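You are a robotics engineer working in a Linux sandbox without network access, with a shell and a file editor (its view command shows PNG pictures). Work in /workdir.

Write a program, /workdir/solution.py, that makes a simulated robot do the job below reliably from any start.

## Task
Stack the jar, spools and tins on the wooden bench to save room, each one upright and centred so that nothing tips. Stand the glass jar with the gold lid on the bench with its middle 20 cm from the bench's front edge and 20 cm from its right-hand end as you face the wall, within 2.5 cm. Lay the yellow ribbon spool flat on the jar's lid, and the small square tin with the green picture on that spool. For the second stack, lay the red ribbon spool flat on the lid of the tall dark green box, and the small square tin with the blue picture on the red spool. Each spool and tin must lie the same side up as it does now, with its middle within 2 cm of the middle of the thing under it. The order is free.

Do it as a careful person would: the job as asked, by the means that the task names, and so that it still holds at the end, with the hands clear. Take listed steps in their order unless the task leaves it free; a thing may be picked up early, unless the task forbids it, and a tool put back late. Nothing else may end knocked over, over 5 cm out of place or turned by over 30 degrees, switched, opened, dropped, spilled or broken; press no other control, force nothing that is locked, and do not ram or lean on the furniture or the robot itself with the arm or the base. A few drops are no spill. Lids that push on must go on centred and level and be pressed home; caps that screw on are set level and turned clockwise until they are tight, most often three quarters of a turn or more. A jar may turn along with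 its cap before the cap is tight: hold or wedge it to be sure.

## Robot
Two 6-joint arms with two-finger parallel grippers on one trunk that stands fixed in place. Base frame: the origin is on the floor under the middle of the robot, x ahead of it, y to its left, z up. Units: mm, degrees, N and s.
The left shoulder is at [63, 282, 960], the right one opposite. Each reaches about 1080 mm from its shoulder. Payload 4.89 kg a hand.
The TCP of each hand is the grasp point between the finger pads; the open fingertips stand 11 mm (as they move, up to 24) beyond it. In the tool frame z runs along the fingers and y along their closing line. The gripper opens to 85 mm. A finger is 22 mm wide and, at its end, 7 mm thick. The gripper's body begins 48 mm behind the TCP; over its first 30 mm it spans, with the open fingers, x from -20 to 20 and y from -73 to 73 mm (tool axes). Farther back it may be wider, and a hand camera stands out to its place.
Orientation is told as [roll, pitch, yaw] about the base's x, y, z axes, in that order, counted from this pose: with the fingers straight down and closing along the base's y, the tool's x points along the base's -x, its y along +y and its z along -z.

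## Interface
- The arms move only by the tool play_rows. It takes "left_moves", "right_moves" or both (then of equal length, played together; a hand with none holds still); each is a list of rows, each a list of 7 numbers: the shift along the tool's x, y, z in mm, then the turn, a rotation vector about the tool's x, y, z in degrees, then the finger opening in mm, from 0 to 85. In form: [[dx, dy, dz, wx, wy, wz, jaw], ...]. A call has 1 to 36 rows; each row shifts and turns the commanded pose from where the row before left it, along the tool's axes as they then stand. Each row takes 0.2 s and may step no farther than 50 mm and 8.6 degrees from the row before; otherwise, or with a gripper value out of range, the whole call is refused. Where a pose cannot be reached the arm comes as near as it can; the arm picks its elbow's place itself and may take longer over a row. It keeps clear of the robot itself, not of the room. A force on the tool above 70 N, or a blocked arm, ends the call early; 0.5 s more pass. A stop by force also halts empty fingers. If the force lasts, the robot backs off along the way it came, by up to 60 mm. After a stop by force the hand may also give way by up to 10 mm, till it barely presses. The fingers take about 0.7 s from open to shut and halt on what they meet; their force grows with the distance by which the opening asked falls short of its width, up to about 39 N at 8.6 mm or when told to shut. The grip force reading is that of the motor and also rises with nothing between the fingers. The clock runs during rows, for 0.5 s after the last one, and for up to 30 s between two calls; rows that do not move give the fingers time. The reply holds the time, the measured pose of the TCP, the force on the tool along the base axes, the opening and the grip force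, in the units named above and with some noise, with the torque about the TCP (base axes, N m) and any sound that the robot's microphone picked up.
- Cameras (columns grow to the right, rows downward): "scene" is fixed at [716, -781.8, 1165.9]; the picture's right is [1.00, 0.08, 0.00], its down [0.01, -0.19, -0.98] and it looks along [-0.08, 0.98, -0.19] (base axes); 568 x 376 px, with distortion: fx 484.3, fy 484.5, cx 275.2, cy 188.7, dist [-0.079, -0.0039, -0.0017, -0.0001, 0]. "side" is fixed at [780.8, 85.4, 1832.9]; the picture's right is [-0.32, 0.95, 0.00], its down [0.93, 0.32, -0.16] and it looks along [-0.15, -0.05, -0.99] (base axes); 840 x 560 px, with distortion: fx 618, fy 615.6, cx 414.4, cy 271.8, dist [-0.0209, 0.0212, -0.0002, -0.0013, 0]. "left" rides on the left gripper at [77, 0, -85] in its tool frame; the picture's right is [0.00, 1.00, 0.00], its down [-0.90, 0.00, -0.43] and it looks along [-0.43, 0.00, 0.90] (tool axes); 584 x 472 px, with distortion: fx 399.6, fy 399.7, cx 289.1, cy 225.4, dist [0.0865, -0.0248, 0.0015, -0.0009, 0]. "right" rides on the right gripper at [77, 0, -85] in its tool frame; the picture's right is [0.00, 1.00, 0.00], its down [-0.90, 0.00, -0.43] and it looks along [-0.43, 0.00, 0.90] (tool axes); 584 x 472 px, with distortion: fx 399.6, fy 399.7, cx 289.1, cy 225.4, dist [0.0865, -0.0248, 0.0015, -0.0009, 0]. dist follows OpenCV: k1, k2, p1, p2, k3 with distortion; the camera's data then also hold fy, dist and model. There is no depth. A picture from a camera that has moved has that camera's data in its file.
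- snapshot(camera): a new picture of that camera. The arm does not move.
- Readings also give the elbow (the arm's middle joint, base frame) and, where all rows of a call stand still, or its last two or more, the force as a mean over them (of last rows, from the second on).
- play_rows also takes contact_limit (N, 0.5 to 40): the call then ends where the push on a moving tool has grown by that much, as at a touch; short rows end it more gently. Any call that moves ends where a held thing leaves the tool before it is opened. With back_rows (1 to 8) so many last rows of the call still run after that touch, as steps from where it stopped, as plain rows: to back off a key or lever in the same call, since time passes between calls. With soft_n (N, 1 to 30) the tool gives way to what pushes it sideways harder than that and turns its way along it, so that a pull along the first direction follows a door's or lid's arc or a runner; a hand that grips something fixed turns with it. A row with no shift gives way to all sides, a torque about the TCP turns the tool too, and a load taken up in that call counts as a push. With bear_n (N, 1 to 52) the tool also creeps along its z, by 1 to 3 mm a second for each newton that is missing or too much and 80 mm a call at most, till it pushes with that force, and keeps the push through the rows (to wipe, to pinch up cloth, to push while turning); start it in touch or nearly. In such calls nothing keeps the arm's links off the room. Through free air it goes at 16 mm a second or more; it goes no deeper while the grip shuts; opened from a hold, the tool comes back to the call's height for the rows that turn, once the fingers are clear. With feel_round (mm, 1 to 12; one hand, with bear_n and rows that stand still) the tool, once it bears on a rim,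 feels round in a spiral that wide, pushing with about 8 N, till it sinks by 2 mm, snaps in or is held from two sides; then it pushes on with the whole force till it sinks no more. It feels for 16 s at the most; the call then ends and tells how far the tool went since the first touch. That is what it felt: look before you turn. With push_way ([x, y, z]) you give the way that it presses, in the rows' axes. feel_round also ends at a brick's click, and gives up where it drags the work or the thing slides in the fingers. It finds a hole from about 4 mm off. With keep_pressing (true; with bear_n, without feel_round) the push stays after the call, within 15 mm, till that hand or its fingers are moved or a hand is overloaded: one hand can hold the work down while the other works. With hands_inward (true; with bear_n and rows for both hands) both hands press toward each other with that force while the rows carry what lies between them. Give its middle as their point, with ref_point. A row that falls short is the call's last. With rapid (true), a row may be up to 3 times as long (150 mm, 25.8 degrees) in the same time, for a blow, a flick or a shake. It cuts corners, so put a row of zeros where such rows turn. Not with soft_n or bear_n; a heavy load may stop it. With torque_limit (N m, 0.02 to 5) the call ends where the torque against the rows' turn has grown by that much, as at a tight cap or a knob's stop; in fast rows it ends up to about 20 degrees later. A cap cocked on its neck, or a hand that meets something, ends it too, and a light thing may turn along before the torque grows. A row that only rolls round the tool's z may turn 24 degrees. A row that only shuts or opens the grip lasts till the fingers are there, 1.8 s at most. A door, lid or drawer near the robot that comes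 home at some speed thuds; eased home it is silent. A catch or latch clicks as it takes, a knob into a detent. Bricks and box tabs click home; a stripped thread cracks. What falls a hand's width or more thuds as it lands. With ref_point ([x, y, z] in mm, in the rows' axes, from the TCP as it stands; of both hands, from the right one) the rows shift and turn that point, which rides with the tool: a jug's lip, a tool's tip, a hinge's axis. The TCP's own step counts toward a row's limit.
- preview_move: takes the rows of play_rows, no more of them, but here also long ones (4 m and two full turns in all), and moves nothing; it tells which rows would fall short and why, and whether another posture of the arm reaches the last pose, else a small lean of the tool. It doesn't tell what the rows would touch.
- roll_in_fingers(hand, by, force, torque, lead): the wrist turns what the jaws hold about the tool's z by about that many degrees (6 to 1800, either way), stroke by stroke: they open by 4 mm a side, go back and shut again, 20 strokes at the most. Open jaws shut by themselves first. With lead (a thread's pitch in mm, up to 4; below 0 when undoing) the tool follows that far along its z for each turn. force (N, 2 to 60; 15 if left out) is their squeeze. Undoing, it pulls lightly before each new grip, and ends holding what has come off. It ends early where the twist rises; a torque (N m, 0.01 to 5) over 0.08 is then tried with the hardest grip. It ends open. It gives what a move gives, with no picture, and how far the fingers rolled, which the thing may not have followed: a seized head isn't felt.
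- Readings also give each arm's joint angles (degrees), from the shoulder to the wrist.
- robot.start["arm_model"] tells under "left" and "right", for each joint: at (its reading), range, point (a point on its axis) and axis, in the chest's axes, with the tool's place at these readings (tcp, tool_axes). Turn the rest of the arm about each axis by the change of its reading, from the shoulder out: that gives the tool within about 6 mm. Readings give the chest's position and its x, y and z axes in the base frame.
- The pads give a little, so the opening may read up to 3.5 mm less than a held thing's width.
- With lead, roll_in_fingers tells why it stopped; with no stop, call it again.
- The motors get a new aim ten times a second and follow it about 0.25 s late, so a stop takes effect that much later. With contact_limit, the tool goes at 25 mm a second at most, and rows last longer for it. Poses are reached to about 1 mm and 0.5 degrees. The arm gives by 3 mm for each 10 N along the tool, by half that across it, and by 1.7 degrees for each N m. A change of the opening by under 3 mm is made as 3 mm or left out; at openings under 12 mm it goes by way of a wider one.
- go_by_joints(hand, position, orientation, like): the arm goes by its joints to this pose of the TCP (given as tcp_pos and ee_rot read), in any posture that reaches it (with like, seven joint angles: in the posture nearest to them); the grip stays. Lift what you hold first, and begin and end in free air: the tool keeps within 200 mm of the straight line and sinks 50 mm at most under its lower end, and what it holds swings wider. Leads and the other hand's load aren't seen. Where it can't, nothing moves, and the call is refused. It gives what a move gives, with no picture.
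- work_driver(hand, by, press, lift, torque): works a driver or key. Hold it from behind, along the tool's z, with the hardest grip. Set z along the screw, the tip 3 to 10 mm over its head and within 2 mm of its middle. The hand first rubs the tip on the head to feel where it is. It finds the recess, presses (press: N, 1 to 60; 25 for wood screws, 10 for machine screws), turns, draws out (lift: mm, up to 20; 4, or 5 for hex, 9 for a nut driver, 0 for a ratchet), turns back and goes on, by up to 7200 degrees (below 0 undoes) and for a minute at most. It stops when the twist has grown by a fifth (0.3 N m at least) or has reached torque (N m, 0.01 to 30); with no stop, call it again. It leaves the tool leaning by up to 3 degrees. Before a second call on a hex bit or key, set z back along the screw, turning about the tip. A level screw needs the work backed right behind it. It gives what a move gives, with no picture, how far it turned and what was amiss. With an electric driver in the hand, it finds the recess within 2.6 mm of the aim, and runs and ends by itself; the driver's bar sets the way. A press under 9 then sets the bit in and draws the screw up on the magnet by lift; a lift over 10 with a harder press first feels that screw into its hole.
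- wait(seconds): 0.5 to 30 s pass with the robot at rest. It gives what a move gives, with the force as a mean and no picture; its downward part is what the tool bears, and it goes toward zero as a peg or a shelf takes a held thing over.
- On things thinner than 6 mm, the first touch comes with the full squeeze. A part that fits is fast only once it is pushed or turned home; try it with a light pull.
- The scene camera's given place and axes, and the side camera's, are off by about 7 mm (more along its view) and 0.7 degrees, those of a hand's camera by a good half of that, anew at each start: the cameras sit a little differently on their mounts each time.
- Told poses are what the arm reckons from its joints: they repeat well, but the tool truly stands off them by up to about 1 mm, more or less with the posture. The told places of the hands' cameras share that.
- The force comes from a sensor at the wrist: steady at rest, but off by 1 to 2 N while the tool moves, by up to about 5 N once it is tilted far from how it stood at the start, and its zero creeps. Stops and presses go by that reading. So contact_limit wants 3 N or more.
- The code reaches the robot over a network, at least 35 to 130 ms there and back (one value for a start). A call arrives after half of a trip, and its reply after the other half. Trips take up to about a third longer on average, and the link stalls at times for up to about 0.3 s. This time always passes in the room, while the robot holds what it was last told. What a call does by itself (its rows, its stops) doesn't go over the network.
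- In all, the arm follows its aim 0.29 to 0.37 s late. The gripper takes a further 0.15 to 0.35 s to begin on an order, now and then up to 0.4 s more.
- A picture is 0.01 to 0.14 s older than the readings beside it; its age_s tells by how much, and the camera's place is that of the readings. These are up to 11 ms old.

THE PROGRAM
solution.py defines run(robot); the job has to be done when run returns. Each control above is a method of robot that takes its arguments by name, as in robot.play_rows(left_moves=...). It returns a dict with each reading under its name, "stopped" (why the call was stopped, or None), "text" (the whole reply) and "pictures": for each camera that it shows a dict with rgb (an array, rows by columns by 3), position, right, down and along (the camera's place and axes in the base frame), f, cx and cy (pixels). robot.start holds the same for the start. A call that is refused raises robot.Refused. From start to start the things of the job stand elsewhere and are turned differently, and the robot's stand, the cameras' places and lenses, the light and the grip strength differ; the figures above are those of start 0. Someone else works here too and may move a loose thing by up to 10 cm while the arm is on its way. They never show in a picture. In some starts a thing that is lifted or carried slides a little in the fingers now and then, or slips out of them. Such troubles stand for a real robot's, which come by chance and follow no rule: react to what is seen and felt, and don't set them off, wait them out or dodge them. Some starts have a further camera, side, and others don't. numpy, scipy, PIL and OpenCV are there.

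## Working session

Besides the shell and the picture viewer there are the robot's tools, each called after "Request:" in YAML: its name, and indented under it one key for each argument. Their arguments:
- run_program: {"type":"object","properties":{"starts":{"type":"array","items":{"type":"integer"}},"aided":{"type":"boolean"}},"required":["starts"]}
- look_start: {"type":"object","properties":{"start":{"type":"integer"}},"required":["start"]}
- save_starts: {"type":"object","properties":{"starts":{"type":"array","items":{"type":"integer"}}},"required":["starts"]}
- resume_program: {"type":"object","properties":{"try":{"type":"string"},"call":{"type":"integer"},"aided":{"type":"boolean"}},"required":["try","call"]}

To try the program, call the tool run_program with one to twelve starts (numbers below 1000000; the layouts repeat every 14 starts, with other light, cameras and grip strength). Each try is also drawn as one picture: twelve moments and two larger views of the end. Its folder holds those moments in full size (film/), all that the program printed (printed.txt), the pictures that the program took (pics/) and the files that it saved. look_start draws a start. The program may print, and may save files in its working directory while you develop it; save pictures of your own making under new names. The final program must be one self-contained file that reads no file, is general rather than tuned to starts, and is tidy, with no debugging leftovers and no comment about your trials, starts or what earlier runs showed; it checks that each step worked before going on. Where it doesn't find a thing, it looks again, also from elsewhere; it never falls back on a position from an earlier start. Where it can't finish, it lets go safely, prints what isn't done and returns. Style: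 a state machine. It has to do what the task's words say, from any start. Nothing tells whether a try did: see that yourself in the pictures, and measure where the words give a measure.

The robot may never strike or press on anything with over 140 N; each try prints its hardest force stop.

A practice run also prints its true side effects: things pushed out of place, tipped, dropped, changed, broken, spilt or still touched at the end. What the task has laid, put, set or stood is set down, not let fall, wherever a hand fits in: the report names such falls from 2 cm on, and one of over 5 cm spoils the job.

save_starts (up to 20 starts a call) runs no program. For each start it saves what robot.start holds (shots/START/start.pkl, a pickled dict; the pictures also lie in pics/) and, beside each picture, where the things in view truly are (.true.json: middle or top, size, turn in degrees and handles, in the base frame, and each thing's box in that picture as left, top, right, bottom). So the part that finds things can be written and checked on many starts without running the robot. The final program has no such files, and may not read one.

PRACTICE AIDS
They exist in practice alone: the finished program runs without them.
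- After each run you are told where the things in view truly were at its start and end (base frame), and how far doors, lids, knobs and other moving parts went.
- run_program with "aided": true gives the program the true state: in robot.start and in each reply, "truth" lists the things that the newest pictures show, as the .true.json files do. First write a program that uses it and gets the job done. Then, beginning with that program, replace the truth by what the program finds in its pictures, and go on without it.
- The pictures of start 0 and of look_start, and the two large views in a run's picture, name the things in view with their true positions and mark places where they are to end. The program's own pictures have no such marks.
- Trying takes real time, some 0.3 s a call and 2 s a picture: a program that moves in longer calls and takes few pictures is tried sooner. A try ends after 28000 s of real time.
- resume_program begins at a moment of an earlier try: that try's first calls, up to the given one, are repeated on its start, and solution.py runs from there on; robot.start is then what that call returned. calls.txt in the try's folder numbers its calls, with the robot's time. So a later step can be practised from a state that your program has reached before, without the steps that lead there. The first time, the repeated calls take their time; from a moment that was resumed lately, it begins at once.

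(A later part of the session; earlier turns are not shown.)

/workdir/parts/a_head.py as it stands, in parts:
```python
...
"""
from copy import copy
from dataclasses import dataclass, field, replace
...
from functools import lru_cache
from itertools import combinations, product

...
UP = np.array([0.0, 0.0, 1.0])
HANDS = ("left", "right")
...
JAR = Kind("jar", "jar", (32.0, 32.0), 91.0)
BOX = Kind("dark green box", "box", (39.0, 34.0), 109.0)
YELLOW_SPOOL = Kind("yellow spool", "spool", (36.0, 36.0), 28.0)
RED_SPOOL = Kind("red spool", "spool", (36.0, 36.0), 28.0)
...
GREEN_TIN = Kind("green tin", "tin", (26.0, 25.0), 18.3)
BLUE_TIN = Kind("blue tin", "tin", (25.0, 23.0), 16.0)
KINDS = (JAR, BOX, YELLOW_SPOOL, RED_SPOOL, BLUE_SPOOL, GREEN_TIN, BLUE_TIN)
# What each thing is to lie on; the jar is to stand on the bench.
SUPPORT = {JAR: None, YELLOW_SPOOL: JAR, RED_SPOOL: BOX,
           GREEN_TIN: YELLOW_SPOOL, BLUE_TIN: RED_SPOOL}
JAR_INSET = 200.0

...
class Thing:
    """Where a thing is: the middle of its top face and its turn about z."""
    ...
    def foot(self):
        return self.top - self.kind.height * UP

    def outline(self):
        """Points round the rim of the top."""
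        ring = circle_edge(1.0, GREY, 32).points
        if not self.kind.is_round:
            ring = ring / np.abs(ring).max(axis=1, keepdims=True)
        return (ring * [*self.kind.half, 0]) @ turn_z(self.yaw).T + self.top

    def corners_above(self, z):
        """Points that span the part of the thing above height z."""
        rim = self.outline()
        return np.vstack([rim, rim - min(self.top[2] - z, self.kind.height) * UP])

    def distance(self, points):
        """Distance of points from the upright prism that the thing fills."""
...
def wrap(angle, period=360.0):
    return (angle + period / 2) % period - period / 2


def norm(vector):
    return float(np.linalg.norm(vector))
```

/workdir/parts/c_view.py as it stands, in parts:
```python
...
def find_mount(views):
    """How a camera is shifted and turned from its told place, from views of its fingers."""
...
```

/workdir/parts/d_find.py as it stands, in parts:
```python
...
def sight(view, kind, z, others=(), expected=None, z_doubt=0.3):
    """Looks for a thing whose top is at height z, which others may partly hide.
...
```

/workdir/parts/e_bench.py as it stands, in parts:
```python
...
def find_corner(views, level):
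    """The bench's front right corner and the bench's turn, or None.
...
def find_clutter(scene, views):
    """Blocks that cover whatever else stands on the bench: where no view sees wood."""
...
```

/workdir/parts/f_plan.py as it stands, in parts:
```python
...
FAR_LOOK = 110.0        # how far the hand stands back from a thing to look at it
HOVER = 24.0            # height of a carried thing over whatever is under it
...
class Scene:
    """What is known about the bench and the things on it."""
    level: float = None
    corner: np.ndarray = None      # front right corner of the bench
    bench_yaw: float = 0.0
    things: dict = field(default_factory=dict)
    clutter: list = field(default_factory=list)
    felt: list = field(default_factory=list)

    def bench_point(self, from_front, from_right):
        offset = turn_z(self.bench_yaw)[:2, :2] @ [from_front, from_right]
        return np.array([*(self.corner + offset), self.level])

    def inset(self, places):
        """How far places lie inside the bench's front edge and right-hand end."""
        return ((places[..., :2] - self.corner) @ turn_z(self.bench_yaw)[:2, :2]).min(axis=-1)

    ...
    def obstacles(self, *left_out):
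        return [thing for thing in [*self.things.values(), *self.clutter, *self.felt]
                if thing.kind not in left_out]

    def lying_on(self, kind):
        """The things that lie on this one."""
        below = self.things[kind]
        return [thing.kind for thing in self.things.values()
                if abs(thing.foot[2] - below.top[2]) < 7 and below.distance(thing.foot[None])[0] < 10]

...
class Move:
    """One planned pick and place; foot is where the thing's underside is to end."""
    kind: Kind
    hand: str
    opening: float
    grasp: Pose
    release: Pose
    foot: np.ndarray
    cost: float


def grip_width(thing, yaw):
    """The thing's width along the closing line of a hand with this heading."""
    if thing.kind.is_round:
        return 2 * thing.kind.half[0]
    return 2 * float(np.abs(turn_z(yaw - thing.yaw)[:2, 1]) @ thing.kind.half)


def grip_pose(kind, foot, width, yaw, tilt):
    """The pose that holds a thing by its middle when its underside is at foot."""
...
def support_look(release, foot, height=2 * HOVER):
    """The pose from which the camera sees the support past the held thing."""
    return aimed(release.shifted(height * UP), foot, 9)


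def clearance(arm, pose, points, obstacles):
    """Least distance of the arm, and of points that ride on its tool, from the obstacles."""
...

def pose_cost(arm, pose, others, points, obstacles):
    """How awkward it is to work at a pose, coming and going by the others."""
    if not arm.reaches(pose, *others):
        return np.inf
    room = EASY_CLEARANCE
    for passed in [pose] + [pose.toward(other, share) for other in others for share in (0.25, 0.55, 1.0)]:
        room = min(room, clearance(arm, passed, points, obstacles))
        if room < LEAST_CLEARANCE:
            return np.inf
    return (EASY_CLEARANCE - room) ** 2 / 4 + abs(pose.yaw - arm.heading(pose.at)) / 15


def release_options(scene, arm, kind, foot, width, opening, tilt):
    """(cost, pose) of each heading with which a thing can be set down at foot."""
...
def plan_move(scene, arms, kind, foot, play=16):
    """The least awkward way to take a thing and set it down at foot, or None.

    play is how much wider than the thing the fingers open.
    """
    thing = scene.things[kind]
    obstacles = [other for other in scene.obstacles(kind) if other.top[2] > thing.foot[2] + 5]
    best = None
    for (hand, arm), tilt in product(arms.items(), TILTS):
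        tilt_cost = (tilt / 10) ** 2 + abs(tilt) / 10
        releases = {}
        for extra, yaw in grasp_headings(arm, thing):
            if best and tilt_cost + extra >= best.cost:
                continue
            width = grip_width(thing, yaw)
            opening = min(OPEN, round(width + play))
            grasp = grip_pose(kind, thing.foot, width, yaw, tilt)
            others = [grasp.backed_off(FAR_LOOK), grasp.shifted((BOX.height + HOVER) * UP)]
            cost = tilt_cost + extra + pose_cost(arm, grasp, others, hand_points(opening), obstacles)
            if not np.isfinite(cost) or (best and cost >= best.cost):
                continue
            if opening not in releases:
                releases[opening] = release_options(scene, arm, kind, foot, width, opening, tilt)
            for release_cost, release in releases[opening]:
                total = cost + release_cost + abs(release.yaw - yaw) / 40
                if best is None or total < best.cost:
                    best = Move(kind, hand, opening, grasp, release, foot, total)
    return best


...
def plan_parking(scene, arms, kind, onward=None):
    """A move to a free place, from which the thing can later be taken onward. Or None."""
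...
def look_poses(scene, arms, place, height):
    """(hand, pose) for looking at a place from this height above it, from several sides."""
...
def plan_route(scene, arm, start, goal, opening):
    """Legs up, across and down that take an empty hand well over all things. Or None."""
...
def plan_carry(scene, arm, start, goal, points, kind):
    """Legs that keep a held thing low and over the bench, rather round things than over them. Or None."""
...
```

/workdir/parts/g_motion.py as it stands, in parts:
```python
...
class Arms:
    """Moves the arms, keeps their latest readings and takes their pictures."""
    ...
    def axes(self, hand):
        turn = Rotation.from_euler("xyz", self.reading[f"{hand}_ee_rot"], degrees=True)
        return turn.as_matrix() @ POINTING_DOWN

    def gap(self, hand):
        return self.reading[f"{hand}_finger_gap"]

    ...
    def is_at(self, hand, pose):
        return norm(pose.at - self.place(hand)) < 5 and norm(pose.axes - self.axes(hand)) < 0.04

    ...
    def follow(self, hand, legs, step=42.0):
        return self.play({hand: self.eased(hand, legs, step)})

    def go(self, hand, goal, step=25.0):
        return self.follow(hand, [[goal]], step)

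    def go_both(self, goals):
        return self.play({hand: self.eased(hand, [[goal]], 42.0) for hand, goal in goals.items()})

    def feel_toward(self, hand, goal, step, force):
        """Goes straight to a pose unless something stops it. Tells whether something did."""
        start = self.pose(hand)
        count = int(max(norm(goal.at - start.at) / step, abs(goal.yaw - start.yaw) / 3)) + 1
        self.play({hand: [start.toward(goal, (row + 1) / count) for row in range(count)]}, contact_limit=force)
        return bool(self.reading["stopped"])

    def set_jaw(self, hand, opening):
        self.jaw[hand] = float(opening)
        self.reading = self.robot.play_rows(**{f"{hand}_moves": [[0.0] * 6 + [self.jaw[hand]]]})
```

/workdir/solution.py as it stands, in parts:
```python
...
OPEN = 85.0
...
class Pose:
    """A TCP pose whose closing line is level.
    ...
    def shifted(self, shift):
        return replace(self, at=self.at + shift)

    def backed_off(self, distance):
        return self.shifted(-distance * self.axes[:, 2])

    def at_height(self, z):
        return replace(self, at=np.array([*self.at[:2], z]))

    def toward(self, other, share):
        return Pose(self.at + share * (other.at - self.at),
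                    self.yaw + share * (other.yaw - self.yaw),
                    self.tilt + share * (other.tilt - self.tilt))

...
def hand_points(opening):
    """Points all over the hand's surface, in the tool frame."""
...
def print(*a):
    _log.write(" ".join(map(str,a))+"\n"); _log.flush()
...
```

```bash
cd /workdir && python3 - <<'EOF'
p='/workdir/parts/f_plan.py'; s=open(p).read()
s=s.replace("    felt: list = field(default_factory=list)\n","    failed_grasps: list = field(default_factory=list)\n")
s=s.replace("[*self.things.values(), *self.clutter, *self.felt]\n                if thing.kind not in left_out]","[*self.things.values(), *self.clutter] if thing.kind not in left_out]")
s=s.replace('''    """One planned pick and place; foot is where the thing's underside is to end."""''','''    """One planned pick and place: the thing's underside is to end at foot, on the bench or onto a thing."""''')
s=s.replace("    cost: float\n\n\ndef grip_width","    cost: float\n    onto: Kind = None\n\n\ndef grip_width")
s=s.replace('''            grasp = grip_pose(kind, thing.foot, width, yaw, tilt)
''','''            grasp = grip_pose(kind, thing.foot, width, yaw, tilt)
            extra += 45 * sum(norm(failed.at - grasp.at) < 25 and abs(wrap(failed.yaw - yaw)) < 25
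                              for failed in scene.failed_grasps)
''')
open(p,'w').write(s)
p='/workdir/parts/g_motion.py'; s=open(p).read()
a=s.index("    def feel_toward"); b=s.index("    def set_jaw")
s=s[:a]+'''    def feel_toward(self, hand, goal, step, force):
        """Goes straight to a pose unless something stops it. Tells whether something did."""
        start = self.pose(hand)
        count = int(max(norm(goal.at - start.at) / step, abs(goal.yaw - start.yaw) / 3)) + 1
        poses = [start.toward(goal, (row + 1) / count) for row in range(count)]
        self.play({hand: poses}, contact_limit=force)
        return bool(self.reading["stopped"])

'''+s[b:]
open(p,'w').write(s)
EOF
cat > parts/h_job.py <<'EOF'
# ------------------------------------------------------------------- the job

def poses_of(left, right):
    """A pose for each hand, from (x, y, z, yaw)."""
    return {hand: Pose(np.array(numbers[:3], float), numbers[3], 0.0)
            for hand, numbers in zip(HANDS, (left, right))}


REST = poses_of((480, 480, 1150, 0), (480, -480, 1150, 0))
SURVEY = (poses_of((640, 420, 1200, 0), (660, -100, 1190, 10)),
          poses_of((740, 330, 1190, -60), (770, -330, 1180, -75)),
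          poses_of((660, 130, 1190, -10), (740, -450, 1180, -45)))
WIDER_SURVEY = (poses_of((720, 520, 1190, 50), (720, -560, 1180, -80)),
                poses_of((720, 230, 1190, 60), (640, -520, 1200, -20)),
                poses_of((760, 440, 1180, -10), (740, -110, 1180, 60)))

CLOSE_ENOUGH = 8.0      # a thing farther off than this is set down anew
TOLERANCE = 17.0        # what is accepted once it has been set down three times
MOST_TRIES = 20


class State(Enum):
    SURVEY = auto()
    CHOOSE = auto()
    SEARCH = auto()
    APPROACH = auto()
    GRASP = auto()
    CARRY = auto()
    ALIGN = auto()
    SET_DOWN = auto()
    RELEASE = auto()
    CHECK_GRIP = auto()
    INSPECT = auto()
    FINISH = auto()
    DONE = auto()


@dataclass
class Hold:
    """A thing in the fingers: its foot and its points in the tool frame, and where it was taken from."""
    gap: float
    foot: np.ndarray
    points: np.ndarray
    source: Thing
    hitches: int = 0


class Job:
    """The state machine: each state is the method of its name, and returns the next state."""

    def __init__(self, robot):
        self.robot = robot
        self.arms = Arms(robot)
        self.scene = Scene()
        self.mounts = dict.fromkeys(HANDS)
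        self.move = None
        self.hold = None
        self.missing = []           # things to be looked for
        self.dropped = set()        # things that slipped, and have not been set down since
        self.given_up = {}          # the reason for each thing that is left undone
        self.tries = Counter()
        self.set_downs = Counter()
        self.inspected = False

    def run(self):
        state = State.SURVEY
        while state is not State.DONE:
            try:
                state = getattr(self, state.name.lower())()
            except self.robot.Refused as refusal:
                print(f"A call was refused: {refusal}")
                state = State.DONE if state is State.FINISH else State.FINISH
        for kind in ORDER:
            if not self.is_in_place(kind, TOLERANCE):
                print(f"Not done: the {kind.name} is not in its place"
                      f" ({self.given_up.get(kind, 'an earlier step is not done')}).")

    # Looking

    def corrected(self, hand, view):
        return view.corrected(np.zeros(6) if self.mounts[hand] is None else self.mounts[hand])

    def look(self, hand):
        return self.corrected(hand, self.arms.view(hand))

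    def sighting(self, view, kind, z_doubt=0.3):
        """Looks for a known thing at its known height."""
        known = self.scene.things[kind]
        others = [thing for thing in self.scene.things.values()
                  if not (self.hold and thing.kind == self.move.kind)]
        return sight(view, kind, known.top[2], others, known.top, z_doubt)

    def measure(self, view, kind, z_doubt=0.3):
        """Notes where a view shows a thing. Gives how far it is from where it was taken to be, or None."""
        found = self.sighting(view, kind, z_doubt)
        if found is None:
            return None
        shift = found.thing.shift_from(self.scene.things[kind])
        self.scene.things[kind] = found.thing
        return shift

    def measure_others(self, view, *left_out):
        """Notes the places of all uncovered things that a view shows well."""
        for kind in list(self.scene.things):
            if kind not in left_out and not self.scene.lying_on(kind):
                found = self.sighting(view, kind)
                if found and found.is_sure and found.steepness > 0.75:
                    self.scene.things[kind] = found.thing

    def find_anywhere(self, views, kind):
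        """Looks for a thing on the bench and on top of the other things."""
        others = [thing for thing in self.scene.things.values() if thing.kind != kind]
        sightings = []
        for view in views:
            sightings.append(sight(view, kind, self.scene.level + kind.height, others))
            for below in others if kind in self.missing else ():
                found = sight(view, kind, below.top[2] + kind.height, others)
                if found and below.distance(found.thing.foot[None])[0] < 5:
                    sightings.append(found)
        best = max(filter(None, sightings), key=lambda found: found.quality * found.steepness, default=None)
        if best:
            self.scene.things[kind] = best.thing
        return best is not None

    def miss(self, kind):
        if kind not in self.missing:
            self.missing.append(kind)
        return State.CHOOSE

    # Moving an empty hand

    def rest(self, hand):
        return self.arms.is_at(hand, REST[hand]) or self.glide(hand, REST[hand])

    def glide(self, hand, goal):
        """Goes over all things to a pose; if something is met on the way, rises and tries once more."""
        for _ in range(2):
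            start = self.arms.pose(hand)
            legs = plan_route(self.scene, self.arms.models[hand], start, goal, self.arms.jaw[hand])
            if legs and self.arms.follow(hand, legs):
                return True
            self.arms.go(hand, self.arms.pose(hand).shifted(50 * UP))
        return False

    def travel(self, hand, goal, opening=OPEN):
        """Takes a hand to a pose, with the other one out of the way."""
        self.arms.jaw[hand] = opening
        return self.rest(HANDS[hand == "left"]) and self.glide(hand, goal)

    def back_out(self):
        """Draws the open fingers back from the thing that they were to take."""
        hand = self.move.hand
        behind = (self.move.grasp.at - self.arms.place(hand)) @ self.move.grasp.axes[:, 2]
        self.arms.go(hand, self.arms.pose(hand).backed_off(max(FAR_LOOK - behind, 0)))
        return State.CHOOSE

    def abandon_grasp(self):
        self.scene.failed_grasps.append(self.move.grasp)
        return self.back_out()

    # Choosing what to do

    def is_in_place(self, kind, tolerance=None):
        things = self.scene.things
        if kind not in things or kind in self.dropped or not self.has_support(kind, tolerance):
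            return False
        tolerance = tolerance or (CLOSE_ENOUGH if self.set_downs[kind] < 3 else TOLERANCE)
        off = things[kind].foot - self.scene.goal(kind)
        return norm(off[:2]) < tolerance and abs(off[2]) < 7

    def has_support(self, kind, tolerance=None):
        """Whether what the thing is to lie on is ready for it."""
        support = SUPPORT[kind]
        if support is None:
            return self.scene.corner is not None
        return support in self.scene.things if support == BOX else self.is_in_place(support, TOLERANCE)

    def in_the_way(self, kind):
        """A thing that has to go before this one can be taken to its place, or None."""
        scene, support = self.scene, SUPPORT[kind]
        if support is None:
            there = [other for other in ORDER if other in scene.things
                     and scene.things[other].distance(scene.goal(kind)[None])[0] < kind.half[0] + 15]
        else:
            there = scene.lying_on(support)
        blockers = [other for other in scene.lying_on(kind) + there if other != kind]
        while blockers and scene.lying_on(blockers[0]):
            blockers = scene.lying_on(blockers[0])
        return blockers[0] if blockers else None

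    def planned_moves(self, due):
        """Moves that bring the job on, the most direct first; None where a way fails."""
        scene, models = self.scene, self.arms.models
        free = [kind for kind in due if self.in_the_way(kind) is None]
        for plan_scene, play in ((scene, 16), (replace(scene, clutter=[]), 9)):
            moves = []
            for kind in free:
                move = plan_move(plan_scene, models, kind, scene.goal(kind), play)
                if move:
                    moves.append(replace(move, onto=SUPPORT[kind]))
                    if move.cost < 30:
                        break
            yield min(moves, key=lambda move: move.cost, default=None)
        for kind in due:
            if kind in free:
                yield plan_parking(scene, models, kind, scene.goal(kind))
            else:
                yield plan_parking(scene, models, self.in_the_way(kind))

    # The states

    def survey(self):
        """Finds the cameras' mounts, the bench and the things."""
        scene, raw = self.scene, {hand: [] for hand in HANDS}
        for round_of_poses in (SURVEY, WIDER_SURVEY):
            for poses in round_of_poses:
                self.arms.go_both(poses)
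                for hand in HANDS:
                    raw[hand].append(self.arms.view(hand))
            self.mounts = {hand: find_mount(raw[hand]) for hand in HANDS}
            views = {hand: [self.corrected(hand, view) for view in raw[hand]] for hand in HANDS}
            levels = list(filter(None, map(find_level, views.values())))
            if not levels:
                continue
            scene.level = float(np.mean(levels))
            scene.corner, scene.bench_yaw = find_corner(views["right"][1:], levels[-1]) or (None, 0.0)
            found = [self.find_anywhere(views["left"] + views["right"], kind) for kind in KINDS]
            if scene.corner is not None and all(found):
                break
        self.arms.go_both(REST)
        if scene.corner is None:
            self.given_up = dict.fromkeys(ORDER, "the bench's corner was not found")
            return State.DONE
        scene.clutter = find_clutter(scene, views["left"] + views["right"])
        self.missing = [kind for kind in (BOX, *ORDER) if kind not in scene.things]
        return State.CHOOSE

    def choose(self):
        """Picks the next move, or finds that none is left."""
        if self.missing:
            return State.SEARCH
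        due = [kind for kind in ORDER if kind in self.scene.things and kind not in self.given_up
               and self.has_support(kind) and not self.is_in_place(kind)]
        if not due:
            return State.FINISH if self.inspected else State.INSPECT
        self.move = next(filter(None, self.planned_moves(due)), None)
        if self.move is None:
            self.given_up.update(dict.fromkeys(due, "no hand can get at it"))
            return State.CHOOSE
        self.tries[self.move.kind] += 1
        if self.tries[self.move.kind] > MOST_TRIES:
            for kind in [self.move.kind] if self.move.kind in due else due:
                self.given_up[kind] = "too many tries failed"
            return State.CHOOSE
        return State.APPROACH

    def search(self):
        """Looks for a thing round its last place from several sides, then all over the bench."""
        kind, scene = self.missing[0], self.scene
        last = scene.things.pop(kind, None)
        looks = []
        if last:
            place = np.array([*last.xy, scene.level])
            looks += islice(look_poses(scene, self.arms.models, place, 270), 3)
        looks += [(hand, poses[hand]) for hand in HANDS for poses in SURVEY + WIDER_SURVEY]
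        for hand, pose in looks:
            if self.travel(hand, pose):
                view = self.look(hand)
                self.measure_others(view)
                if self.find_anywhere([view], kind):
                    break
        else:
            self.given_up[kind] = "it was not found"
        self.missing.remove(kind)
        return State.CHOOSE

    def approach(self):
        """Goes over the thing and makes sure that it and its neighbours lie as planned."""
        move = self.move
        if not self.travel(move.hand, move.grasp.backed_off(FAR_LOOK), move.opening):
            self.scene.failed_grasps.append(move.grasp)
            return State.CHOOSE
        view = self.look(move.hand)
        self.measure_others(view, move.kind)
        shift = self.measure(view, move.kind)
        if shift is None:
            self.scene.failed_grasps.append(move.grasp)
            return self.miss(move.kind)
        self.move = move.refitted(self.scene.things[move.kind])
        if shift > 6 or grasp_clearance(self.scene, self.arms.models[move.hand], self.move) < 1.5:
            return State.CHOOSE
        return State.GRASP

    def grasp(self):
        """Looks from close by, feels its way down round the thing, looks once more and grips."""
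        arms, scene, hand, kind = self.arms, self.scene, self.move.hand, self.move.kind
        if not arms.go(hand, self.move.above_thing(scene.things[kind])):
            return self.abandon_grasp()
        shift = self.measure(self.look(hand), kind, z_doubt=3)
        if shift is None:
            return self.abandon_grasp()
        if shift > 7:
            return self.back_out()
        thing = scene.things[kind]
        if abs(thing.foot[2] - scene.level) < 5:
            scene.level = (scene.level + thing.foot[2]) / 2
        move = self.move = self.move.refitted(thing)
        arms.go(hand, move.above_thing(thing))
        if arms.feel_toward(hand, move.grasp, 5, 6):
            if norm(arms.place(hand) - move.grasp.at) > 4:
                return self.abandon_grasp()
            arms.go(hand, arms.pose(hand).shifted(2 * UP))
        found = self.sighting(self.look(hand), kind)
        if found and norm(found.thing.xy - thing.xy) > 9:
            return self.back_out()
        arms.set_jaw(hand, 0)
        if not -5 < arms.gap(hand) - grip_width(thing, move.grasp.yaw) < 7:
            arms.set_jaw(hand, move.opening)
            return self.abandon_grasp()
        centred = [1, 0, 1] * ((thing.foot - arms.place(hand)) @ arms.axes(hand))
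        points = (thing.corners_above(thing.foot[2]) - thing.foot) @ arms.axes(hand) + centred
        self.hold = Hold(arms.gap(hand), centred, points, thing)
        self.inspected = False
        return State.CARRY

    def is_holding(self):
        return abs(self.arms.gap(self.move.hand) - self.hold.gap) < 3

    def release_pose(self):
        """The planned release, placed for the way in which the thing really sits in the fingers."""
        release = self.move.release
        return release.shifted(self.move.foot - release.place(self.hold.foot))

    def carry(self):
        """Lifts the thing and takes it low over the bench to its place."""
        move, release = self.move, self.release_pose()
        goal = support_look(release, move.foot) if move.onto else release.shifted(HOVER * UP)
        points = np.vstack([hand_points(round(self.hold.gap)), self.hold.points])
        legs = plan_carry(self.scene, self.arms.models[move.hand], self.arms.pose(move.hand),
                          goal, points, move.kind)
        step = 12.0 if move.kind == JAR else 22.0
        if not (legs and self.arms.follow(move.hand, legs, step) and self.is_holding()):
            return State.CHECK_GRIP
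        return State.ALIGN if move.onto else State.SET_DOWN

    def align(self):
        """Looks past the held thing at what it is to lie on."""
        move, arms = self.move, self.arms
        for height in (2 * HOVER, FAR_LOOK):
            pose = support_look(self.release_pose(), move.foot, height)
            if not ((arms.is_at(move.hand, pose) or arms.go(move.hand, pose)) and self.is_holding()):
                return State.CHECK_GRIP
            held = pose.place(self.hold.points)
            view = self.look(move.hand).behind([np.vstack([held, held - 10 * UP])])
            shift = self.measure(view, move.onto, z_doubt=1.5)
            if shift is not None:
                break
        else:
            self.miss(move.onto)
            return self.take_back()
        self.move = replace(move, foot=self.scene.things[move.onto].top)
        if shift < 15:
            return State.SET_DOWN
        options = release_options(self.scene, arms.models[move.hand], move.kind, self.move.foot,
                                  self.hold.gap, move.opening, move.release.tilt)
        if not options or not self.has_support(move.kind):
            return self.take_back()
        self.move.release = min(options, key=lambda option: option[0])[1]
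        return State.CARRY

    def take_back(self):
        """Turns the move round, so that the thing goes back to where it was."""
        self.move = replace(self.move, foot=self.hold.source.foot, release=self.move.grasp, onto=None)
        return State.CARRY

    def set_down(self):
        """Lowers the thing till it is felt to land; it may have slid down in the fingers."""
        arms, hand, release = self.arms, self.move.hand, self.release_pose()
        legs = [[release.at_height(arms.place(hand)[2])], [release.shifted(HOVER * UP)]]
        if not (arms.follow(hand, legs, 20.0) and self.is_holding()):
            return State.CHECK_GRIP
        return State.RELEASE if self.lower(release.shifted(-9 * UP), release.at[2]) else State.CHECK_GRIP

    def lower(self, lowest, expected_z):
        """Feels down to a pose. A touch higher than expected counts once it is felt twice."""
        hand, touched_at = self.move.hand, np.inf
        while self.arms.feel_toward(hand, lowest, 1.5, 4) and self.is_holding():
            z = self.arms.place(hand)[2]
            if z < expected_z + 3 or touched_at - z < 1.5:
                return True
            touched_at = z
        return False

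    def release(self):
        """Lets go, draws back and measures where the thing lies."""
        move, arms, source = self.move, self.arms, self.hold.source
        arms.set_jaw(move.hand, move.opening)
        self.hold = None
        self.dropped.discard(move.kind)
        self.set_downs[move.kind] += 1
        yaw = source.yaw + move.release.yaw - move.grasp.yaw
        self.scene.things[move.kind] = Thing(move.kind, move.foot + move.kind.height * UP, yaw)
        arms.go(move.hand, arms.pose(move.hand).backed_off(FAR_LOOK))
        if self.measure(self.look(move.hand), move.kind, z_doubt=2) is None:
            return self.miss(move.kind)
        return State.CHOOSE

    def check_grip(self):
        """After a hitch with a thing in hand: searches for it, sets it down where it is, or goes on."""
        move, arms, scene, hold = self.move, self.arms, self.scene, self.hold
        arms.set_jaw(move.hand, 0)
        pose = arms.pose(move.hand)
        below = np.array([*pose.place(hold.foot)[:2], scene.level])
        if arms.gap(move.hand) < 12:
            self.hold = None
            self.dropped.add(move.kind)
            scene.things[move.kind] = Thing(move.kind, below + move.kind.height * UP)
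            arms.go(move.hand, pose.at_height(max(pose.at[2] + 30, scene.level + 140)))
            return self.miss(move.kind)
        hold.gap, hold.hitches = arms.gap(move.hand), hold.hitches + 1
        room = min(thing.distance(below[None])[0] for thing in scene.obstacles(move.kind))
        if min(room - 65, scene.inset(below) - 45) > 0 and hold.hitches < 4:
            self.move = replace(move, foot=below, release=pose, onto=None)
            release = self.release_pose()
            if self.lower(release.shifted(-9 * UP), release.at[2]):
                return State.RELEASE
            return State.CHECK_GRIP
        if hold.hitches > 4:
            self.given_up[move.kind] = "it could not be carried"
            return State.FINISH
        arms.go(move.hand, pose.shifted(HOVER * UP))
        return State.CARRY if hold.hitches < 3 else self.take_back()

    def inspect(self):
        """Measures the top of each stack once more."""
        scene, self.inspected = self.scene, True
        for kind in (BLUE_TIN, GREEN_TIN):
            if not self.is_in_place(kind):
                continue
            for hand, pose in islice(look_poses(scene, self.arms.models, scene.things[kind].top, 130), 3):
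                if self.travel(hand, pose):
                    view = self.look(hand)
                    if self.measure(view, kind, z_doubt=2) is not None:
                        self.measure(view, SUPPORT[kind])
                        break
            else:
                self.miss(kind)
        return State.CHOOSE

    def finish(self):
        """Lowers and lets go of anything still held, and takes the hands clear."""
        if self.hold:
            hand, pose = self.move.hand, self.arms.pose(self.move.hand)
            height = pose.place(self.hold.foot)[2] - self.scene.level
            self.lower(pose.shifted(-(height + 9) * UP), pose.at[2] - height)
            self.arms.set_jaw(hand, self.move.opening)
            self.scene.things.pop(self.move.kind)
            self.hold = None
            self.arms.go(hand, self.arms.pose(hand).backed_off(FAR_LOOK))
        if self.scene.corner is not None:
            for hand in HANDS:
                self.rest(hand)
        return State.DONE


def run(robot):
    Job(robot).run()
EOF
python3 - <<'EOF'
p='/workdir/parts/a_head.py'; s=open(p).read()
s=s.replace("from copy import copy","from collections import Counter\nfrom copy import copy").replace("import combinations, product","import islice, product")
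s=s.replace('''SUPPORT = {JAR: None, YELLOW_SPOOL: JAR, RED_SPOOL: BOX,
           GREEN_TIN: YELLOW_SPOOL, BLUE_TIN: RED_SPOOL}
''','''SUPPORT = {JAR: None, YELLOW_SPOOL: JAR, GREEN_TIN: YELLOW_SPOOL, RED_SPOOL: BOX, BLUE_TIN: RED_SPOOL}
ORDER = tuple(SUPPORT)
''')
s=s.replace('''    def outline(self):''','''    def shift_from(self, other):
        """About how far the rim lies from where it does in another placing of the thing."""
        period = 90 if self.kind.shape == "tin" else 180
        turn = 0 if self.kind.is_round else np.radians(abs(wrap(self.yaw - other.yaw, period)))
        return norm(self.xy - other.xy) + turn * self.kind.half[0]

    def outline(self):''')
open(p,'w').write(s)
p='/workdir/parts/f_plan.py'; s=open(p).read()
s=s.replace('''    onto: Kind = None

''','''    onto: Kind = None

    def refitted(self, thing):
        """The move with its grasp fitted to a new measurement of the thing."""
        yaw = self.grasp.yaw
        if not thing.kind.is_round:
            yaw += wrap(thing.yaw - yaw, 90)
        return replace(self, grasp=grip_pose(self.kind, thing.foot, grip_width(thing, yaw), yaw, self.grasp.tilt))

    def above_thing(self, thing):
        """The pose on the way in at which the fingertips are still clear above the thing."""
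        lowest = self.grasp.place(hand_points(self.opening))[:, 2].min()
        return self.grasp.backed_off((thing.top[2] + 12 - lowest) / np.cos(np.radians(self.grasp.tilt)))

''')
s=s.replace('''def pose_cost(''','''def grasp_clearance(scene, arm, move):
    return clearance(arm, move.grasp, hand_points(move.opening), scene.beside(move.kind))


def pose_cost(''')
s=s.replace('''    def lying_on(self''','''    def beside(self, kind):
        """The obstacles that stand higher than a thing's underside."""
        return [thing for thing in self.obstacles(kind) if thing.top[2] > self.things[kind].foot[2] + 5]

    def lying_on(self''')
s=s.replace("    obstacles = [other for other in scene.obstacles(kind) if other.top[2] > thing.foot[2] + 5]\n","    obstacles = scene.beside(kind)\n")
open(p,'w').write(s)
EOF
cat > devlog.py <<'EOF'


# ---- dev logging
import pickle, time, traceback, builtins
_log = open("log.txt", "w"); _shots = []
def _l(*a):
    _log.write(" ".join(map(str, a)) + "\n"); _log.flush()
def _r(v): return np.round(np.array(v, float), 1).tolist()
def _pose(p): return f"{_r(p.at)} y{p.yaw:.0f} t{p.tilt:.0f}"
_events = []
def _wrap_state(name):
    f = getattr(Job, name)
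    def g(self):
        self.arms.tag = name + (" " + self.move.kind.name if self.move else ""); self.arms.job = self
        t = time.process_time(); nxt = f(self); m = self.move
        _l(f"t{self.arms.reading['time_s']} {name} -> {nxt.name} cpu{time.process_time()-t:.1f}")
        if name == "survey":
            _l("  level", self.scene.level, "goal", None if self.scene.corner is None else _r(self.scene.goal(JAR)), self.scene.bench_yaw, "clutter", len(self.scene.clutter), {h: None if v is None else _r(v) for h, v in self.mounts.items()})
        if name in ("survey", "search", "finish"):
            _l("  ", {k.name: _r([*t.top, t.yaw]) for k, t in self.scene.things.items()})
        if name == "choose" and nxt is State.APPROACH:
            _l(f"  MOVE {m.kind.name} {m.hand} grasp {_pose(m.grasp)} release {_pose(m.release)} open {m.opening} cost {m.cost:.0f} onto {m.onto and m.onto.name}")
        usual = {"survey": "CHOOSE", "choose": "APPROACH INSPECT FINISH", "approach": "GRASP", "grasp": "CARRY", "carry": "ALIGN SET_DOWN", "align": "SET_DOWN", "set_down": "RELEASE", "release": "CHOOSE", "inspect": "CHOOSE", "finish": "DONE"}
        if nxt.name not in usual.get(name, "").split() and name != "choose":
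            _events.append(f"{name}>{nxt.name[:7].lower()}({(self.move.kind.name if self.move else '')[:8]})")
        return nxt
    setattr(Job, name, g)
for _s in State:
    if _s is not State.DONE: _wrap_state(_s.name.lower())
_sighting = Job.sighting
def _sighting2(self, view, kind, z_doubt=0.3):
    f = _sighting(self, view, kind, z_doubt)
    if (self.move and kind in (self.move.kind, self.move.onto)) or z_doubt > 1 or (f and f.thing.shift_from(self.scene.things[kind]) > 6):
        _l("    see", kind.name, f and f"{_r(f.thing.top)} y{f.thing.yaw:.0f} q{f.quality:.2f} s{f.steepness:.2f} shift {f.thing.shift_from(self.scene.things[kind]):.1f}")
    return f
Job.sighting = _sighting2
class _Robot:
    def __init__(s, r): s.r = r; s.start = r.start; s.Refused = r.Refused; s.job = None
    def snapshot(s, camera):
        r = s.r.snapshot(camera=camera); a = s.job.arms
        p = dict(r["pictures"][camera]); p["rgb"] = cv2.imencode(".png", np.ascontiguousarray(p["rgb"]))[1]
        _l("    pic", len(_shots), camera)
        _shots.append(dict(tag=a.tag, hand=camera, pic=p, seen=r.get("truth"), things={k.name: (t.top.copy(), t.yaw) for k, t in s.job.scene.things.items()},
                           reading={k: v for k, v in a.reading.items() if k not in ("pictures", "arm_model", "truth", "text")}))
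        return r
    def play_rows(s, **k):
        r = s.r.play_rows(**k); h = "left" if "left_moves" in k else "right"
        _l(f"      rows {len(k[h+'_moves'])} {h} t{r['time_s']} at {r[h+'_tcp_pos']} gap {r[h+'_finger_gap']} F {r[h+'_force']}", (r["stopped"] or "")[:110], [l[:100] for l in r["text"].split("\n") if "heard" in l or "sound" in l or "micro" in l] or "")
        return r
def run(robot):
    R = _Robot(robot); R.job = job = Job(R)
    try:
        job.run()
    except Exception:
        _l(traceback.format_exc()); builtins.print("CRASH", traceback.format_exc()[-400:])
    builtins.print(f"t={job.arms.reading['time_s']}", *_events)
    pickle.dump(_shots, open("shots.pkl", "wb"))
EOF
cat > build.py <<'EOF'
import sys,glob
s=''.join(open(p).read() for p in sorted(glob.glob('/workdir/parts/?_*.py')))
for extra in sys.argv[1:]: s+=open(f'/workdir/{extra}.py').read()
open('/workdir/solution.py','w').write(s); compile(s,'solution.py','exec'); print(len(s.split('\n')),'lines')
EOF
python3 build.py devlog && python3 -m pyflakes solution.py 2>&1 | head
```

```text
1671 lines
python3.13: No module named pyflakes
```

Request:
run_program:
  starts: [0,9]

```text
start 0: the program ran to its end; ended at 228 s after 101 calls; force stops 0; side effects: none; picture: runs/006_start0/film.png
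truly, at the start (base frame, mm): tack jar middle [743.0, 86.0, 894.0], turned 61.0 degrees; ribbon spool middle [852.0, 32.0, 864.0], turned -177.0 degrees; pill box middle [798.0, -55.0, 855.0], turned 1.0 degrees; ribbon spool middle [662.0, 183.0, 864.0], turned -6.0 degrees; candle box lid middle [870.0, 170.0, 949.0], turned 180.0 degrees; pill box middle [766.0, 210.0, 855.0], turned 171.0 degrees; ribbon spool middle [720.0, 400.0, 864.0], turned 180.0 degrees; lid middle [743.0, 86.0, 934.0], turned 61.0 degrees
truly, at the end (base frame, mm): tack jar middle [833.0, -224.0, 894.0], turned 39.0 degrees; wrapping bench top [1015.0, 370.0, 850.0], turned 180.0 degrees; ribbon spool middle [833.0, -224.0, 955.0], turned 166.0 degrees; pill box middle [833.0, -223.0, 975.0], turned 5.0 degrees; ribbon spool middle [871.0, 170.0, 973.0], turned -4.0 degrees; candle box lid middle [870.0, 170.0, 949.0], turned 180.0 degrees; pill box middle [870.0, 170.0, 992.0], turned 172.0 degrees; ribbon spool middle [720.0, 400.0, 864.0], turned 180.0 degrees
truly, parts that move: green pill box lid turns from 0 (shut) to 115 (open) degrees: -0 at the start, -0 to -0 on the way, -0 at the end; blue pill box lid turns from 0 (shut) to 115 (open) degrees: -0 at the start, -0 to 0.1 on the way, -0 at the end; dowel peg slides from 0 (shut) to 16 (open) mm: 0 at the start, 0 to 0 on the way, 0 at the end; pink mirror compact lid turns from 0 (shut) to 115 (open) degrees: -0 at the start, -0 to -0 on the way, -0 at the end; steel frame pin slides from 0 (shut) to 8 (open) mm: 0 at the start, 0 to 0 on the way, 0 at the end; hanger plate slides from 0 (shut) to 8 (open) mm: -0 at the start, -0 to -0 on the way, -0 at the end; brass frame pin slides from 0 (shut) to 8 (open) mm: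 0 at the start, 0 to 0 on the way, 0 at the end; black nail slides from 0 (shut) to 21 (open) mm: 0 at the start, 0 to 0 on the way, 0 at the end
  return _methods._mean(a, axis=axis, dtype=dtype,
  ret = um.true_divide(
t=227.7

start 9: the program ran to its end; ended at 226 s after 103 calls; force stops 0; side effects: none; picture: runs/006_start9/film.png
truly, at the start (base frame, mm): tack jar middle [750.0, 0.0, 894.0], turned 180.0 degrees; wrapping bench top [1015.0, 270.0, 850.0], turned 180.0 degrees; ribbon spool middle [661.0, -97.0, 864.0], turned 21.0 degrees; pill box middle [851.0, -49.0, 855.0], turned 12.0 degrees; ribbon spool middle [683.0, 93.0, 864.0], turned -19.0 degrees; candle box lid middle [870.0, 70.0, 949.0], turned 180.0 degrees; pill box middle [841.0, 318.0, 855.0], turned 154.0 degrees; ribbon spool middle [720.0, 300.0, 864.0], turned 180.0 degrees; lid middle [750.0, 0.0, 934.0], turned 180.0 degrees
truly, at the end (base frame, mm): tack jar middle [830.0, -328.0, 894.0], turned 162.0 degrees; wrapping bench top [1015.0, 270.0, 850.0], turned 180.0 degrees; ribbon spool middle [829.0, -328.0, 955.0], turned 1.0 degrees; pill box middle [828.0, -328.0, 975.0], turned -3.0 degrees; ribbon spool middle [870.0, 70.0, 973.0], turned -16.0 degrees; candle box lid middle [870.0, 70.0, 949.0], turned 180.0 degrees; pill box middle [870.0, 71.0, 992.0], turned 165.0 degrees; green pill box lid middle [828.0, -328.0, 984.0], turned to -0.0 degrees (shut 0.0, open 115.0); ribbon spool middle [720.0, 300.0, 864.0], turned 180.0 degrees; lid middle [830.0, -328.0, 934.0], turned 162.0 degrees
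truly, parts that move: green pill box lid turns from 0 (shut) to 115 (open) degrees: -0 at the start, -0 to -0 on the way, -0 at the end; blue pill box lid turns from 0 (shut) to 115 (open) degrees: -0 at the start, -0 to -0 on the way, -0 at the end; pink mirror compact lid turns from 0 (shut) to 115 (open) degrees: -0 at the start, -0 to -0 on the way, -0 at the end; dowel peg slides from 0 (shut) to 16 (open) mm: 0 at the start, 0 to 0 on the way, 0 at the end; tool drawer slides from 0 (shut) to 360 (open) mm: 0 at the start, 0 to 0 on the way, 0 at the end; hanger plate slides from 0 (shut) to 8 (open) mm: -0 at the start, -0 to -0 on the way, -0 at the end; turntable switch turns from -10 (shut) to 10 (open) degrees: -10 at the start, -10 to -10 on the way, -10 at the end; winding key turns from 0 (shut) to 360 (open) degrees: 0 at the start, 0 to 0 on the way, 0 at the end
t=226.3 carry>check_g(jar) check_grip>release(jar)
```

```bash
cd /workdir && ls && wc -l parts/*.py
```

```text
aided.py
build.py
det.pkl
dev.py
devlog.py
dump.py
head_explore.txt
mont.py
padcal.pkl
parts
pics
plantest.py
refcal.pkl
refcal.py
runs
shots
solution.py
start0
t_bench.py
t_cal.py
t_col.py
t_det.py
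t_fail.py
t_m1.py
t_m2.py
t_m3.py
t_pad.py
t_reach.py
t_rep.py
t_slide.py
t_z.py
view
  131 parts/a_head.py
  131 parts/b_hand.py
  198 parts/c_view.py
  186 parts/d_find.py
   99 parts/e_bench.py
  299 parts/f_plan.py
  102 parts/g_motion.py
  467 parts/h_job.py
 1613 total
```

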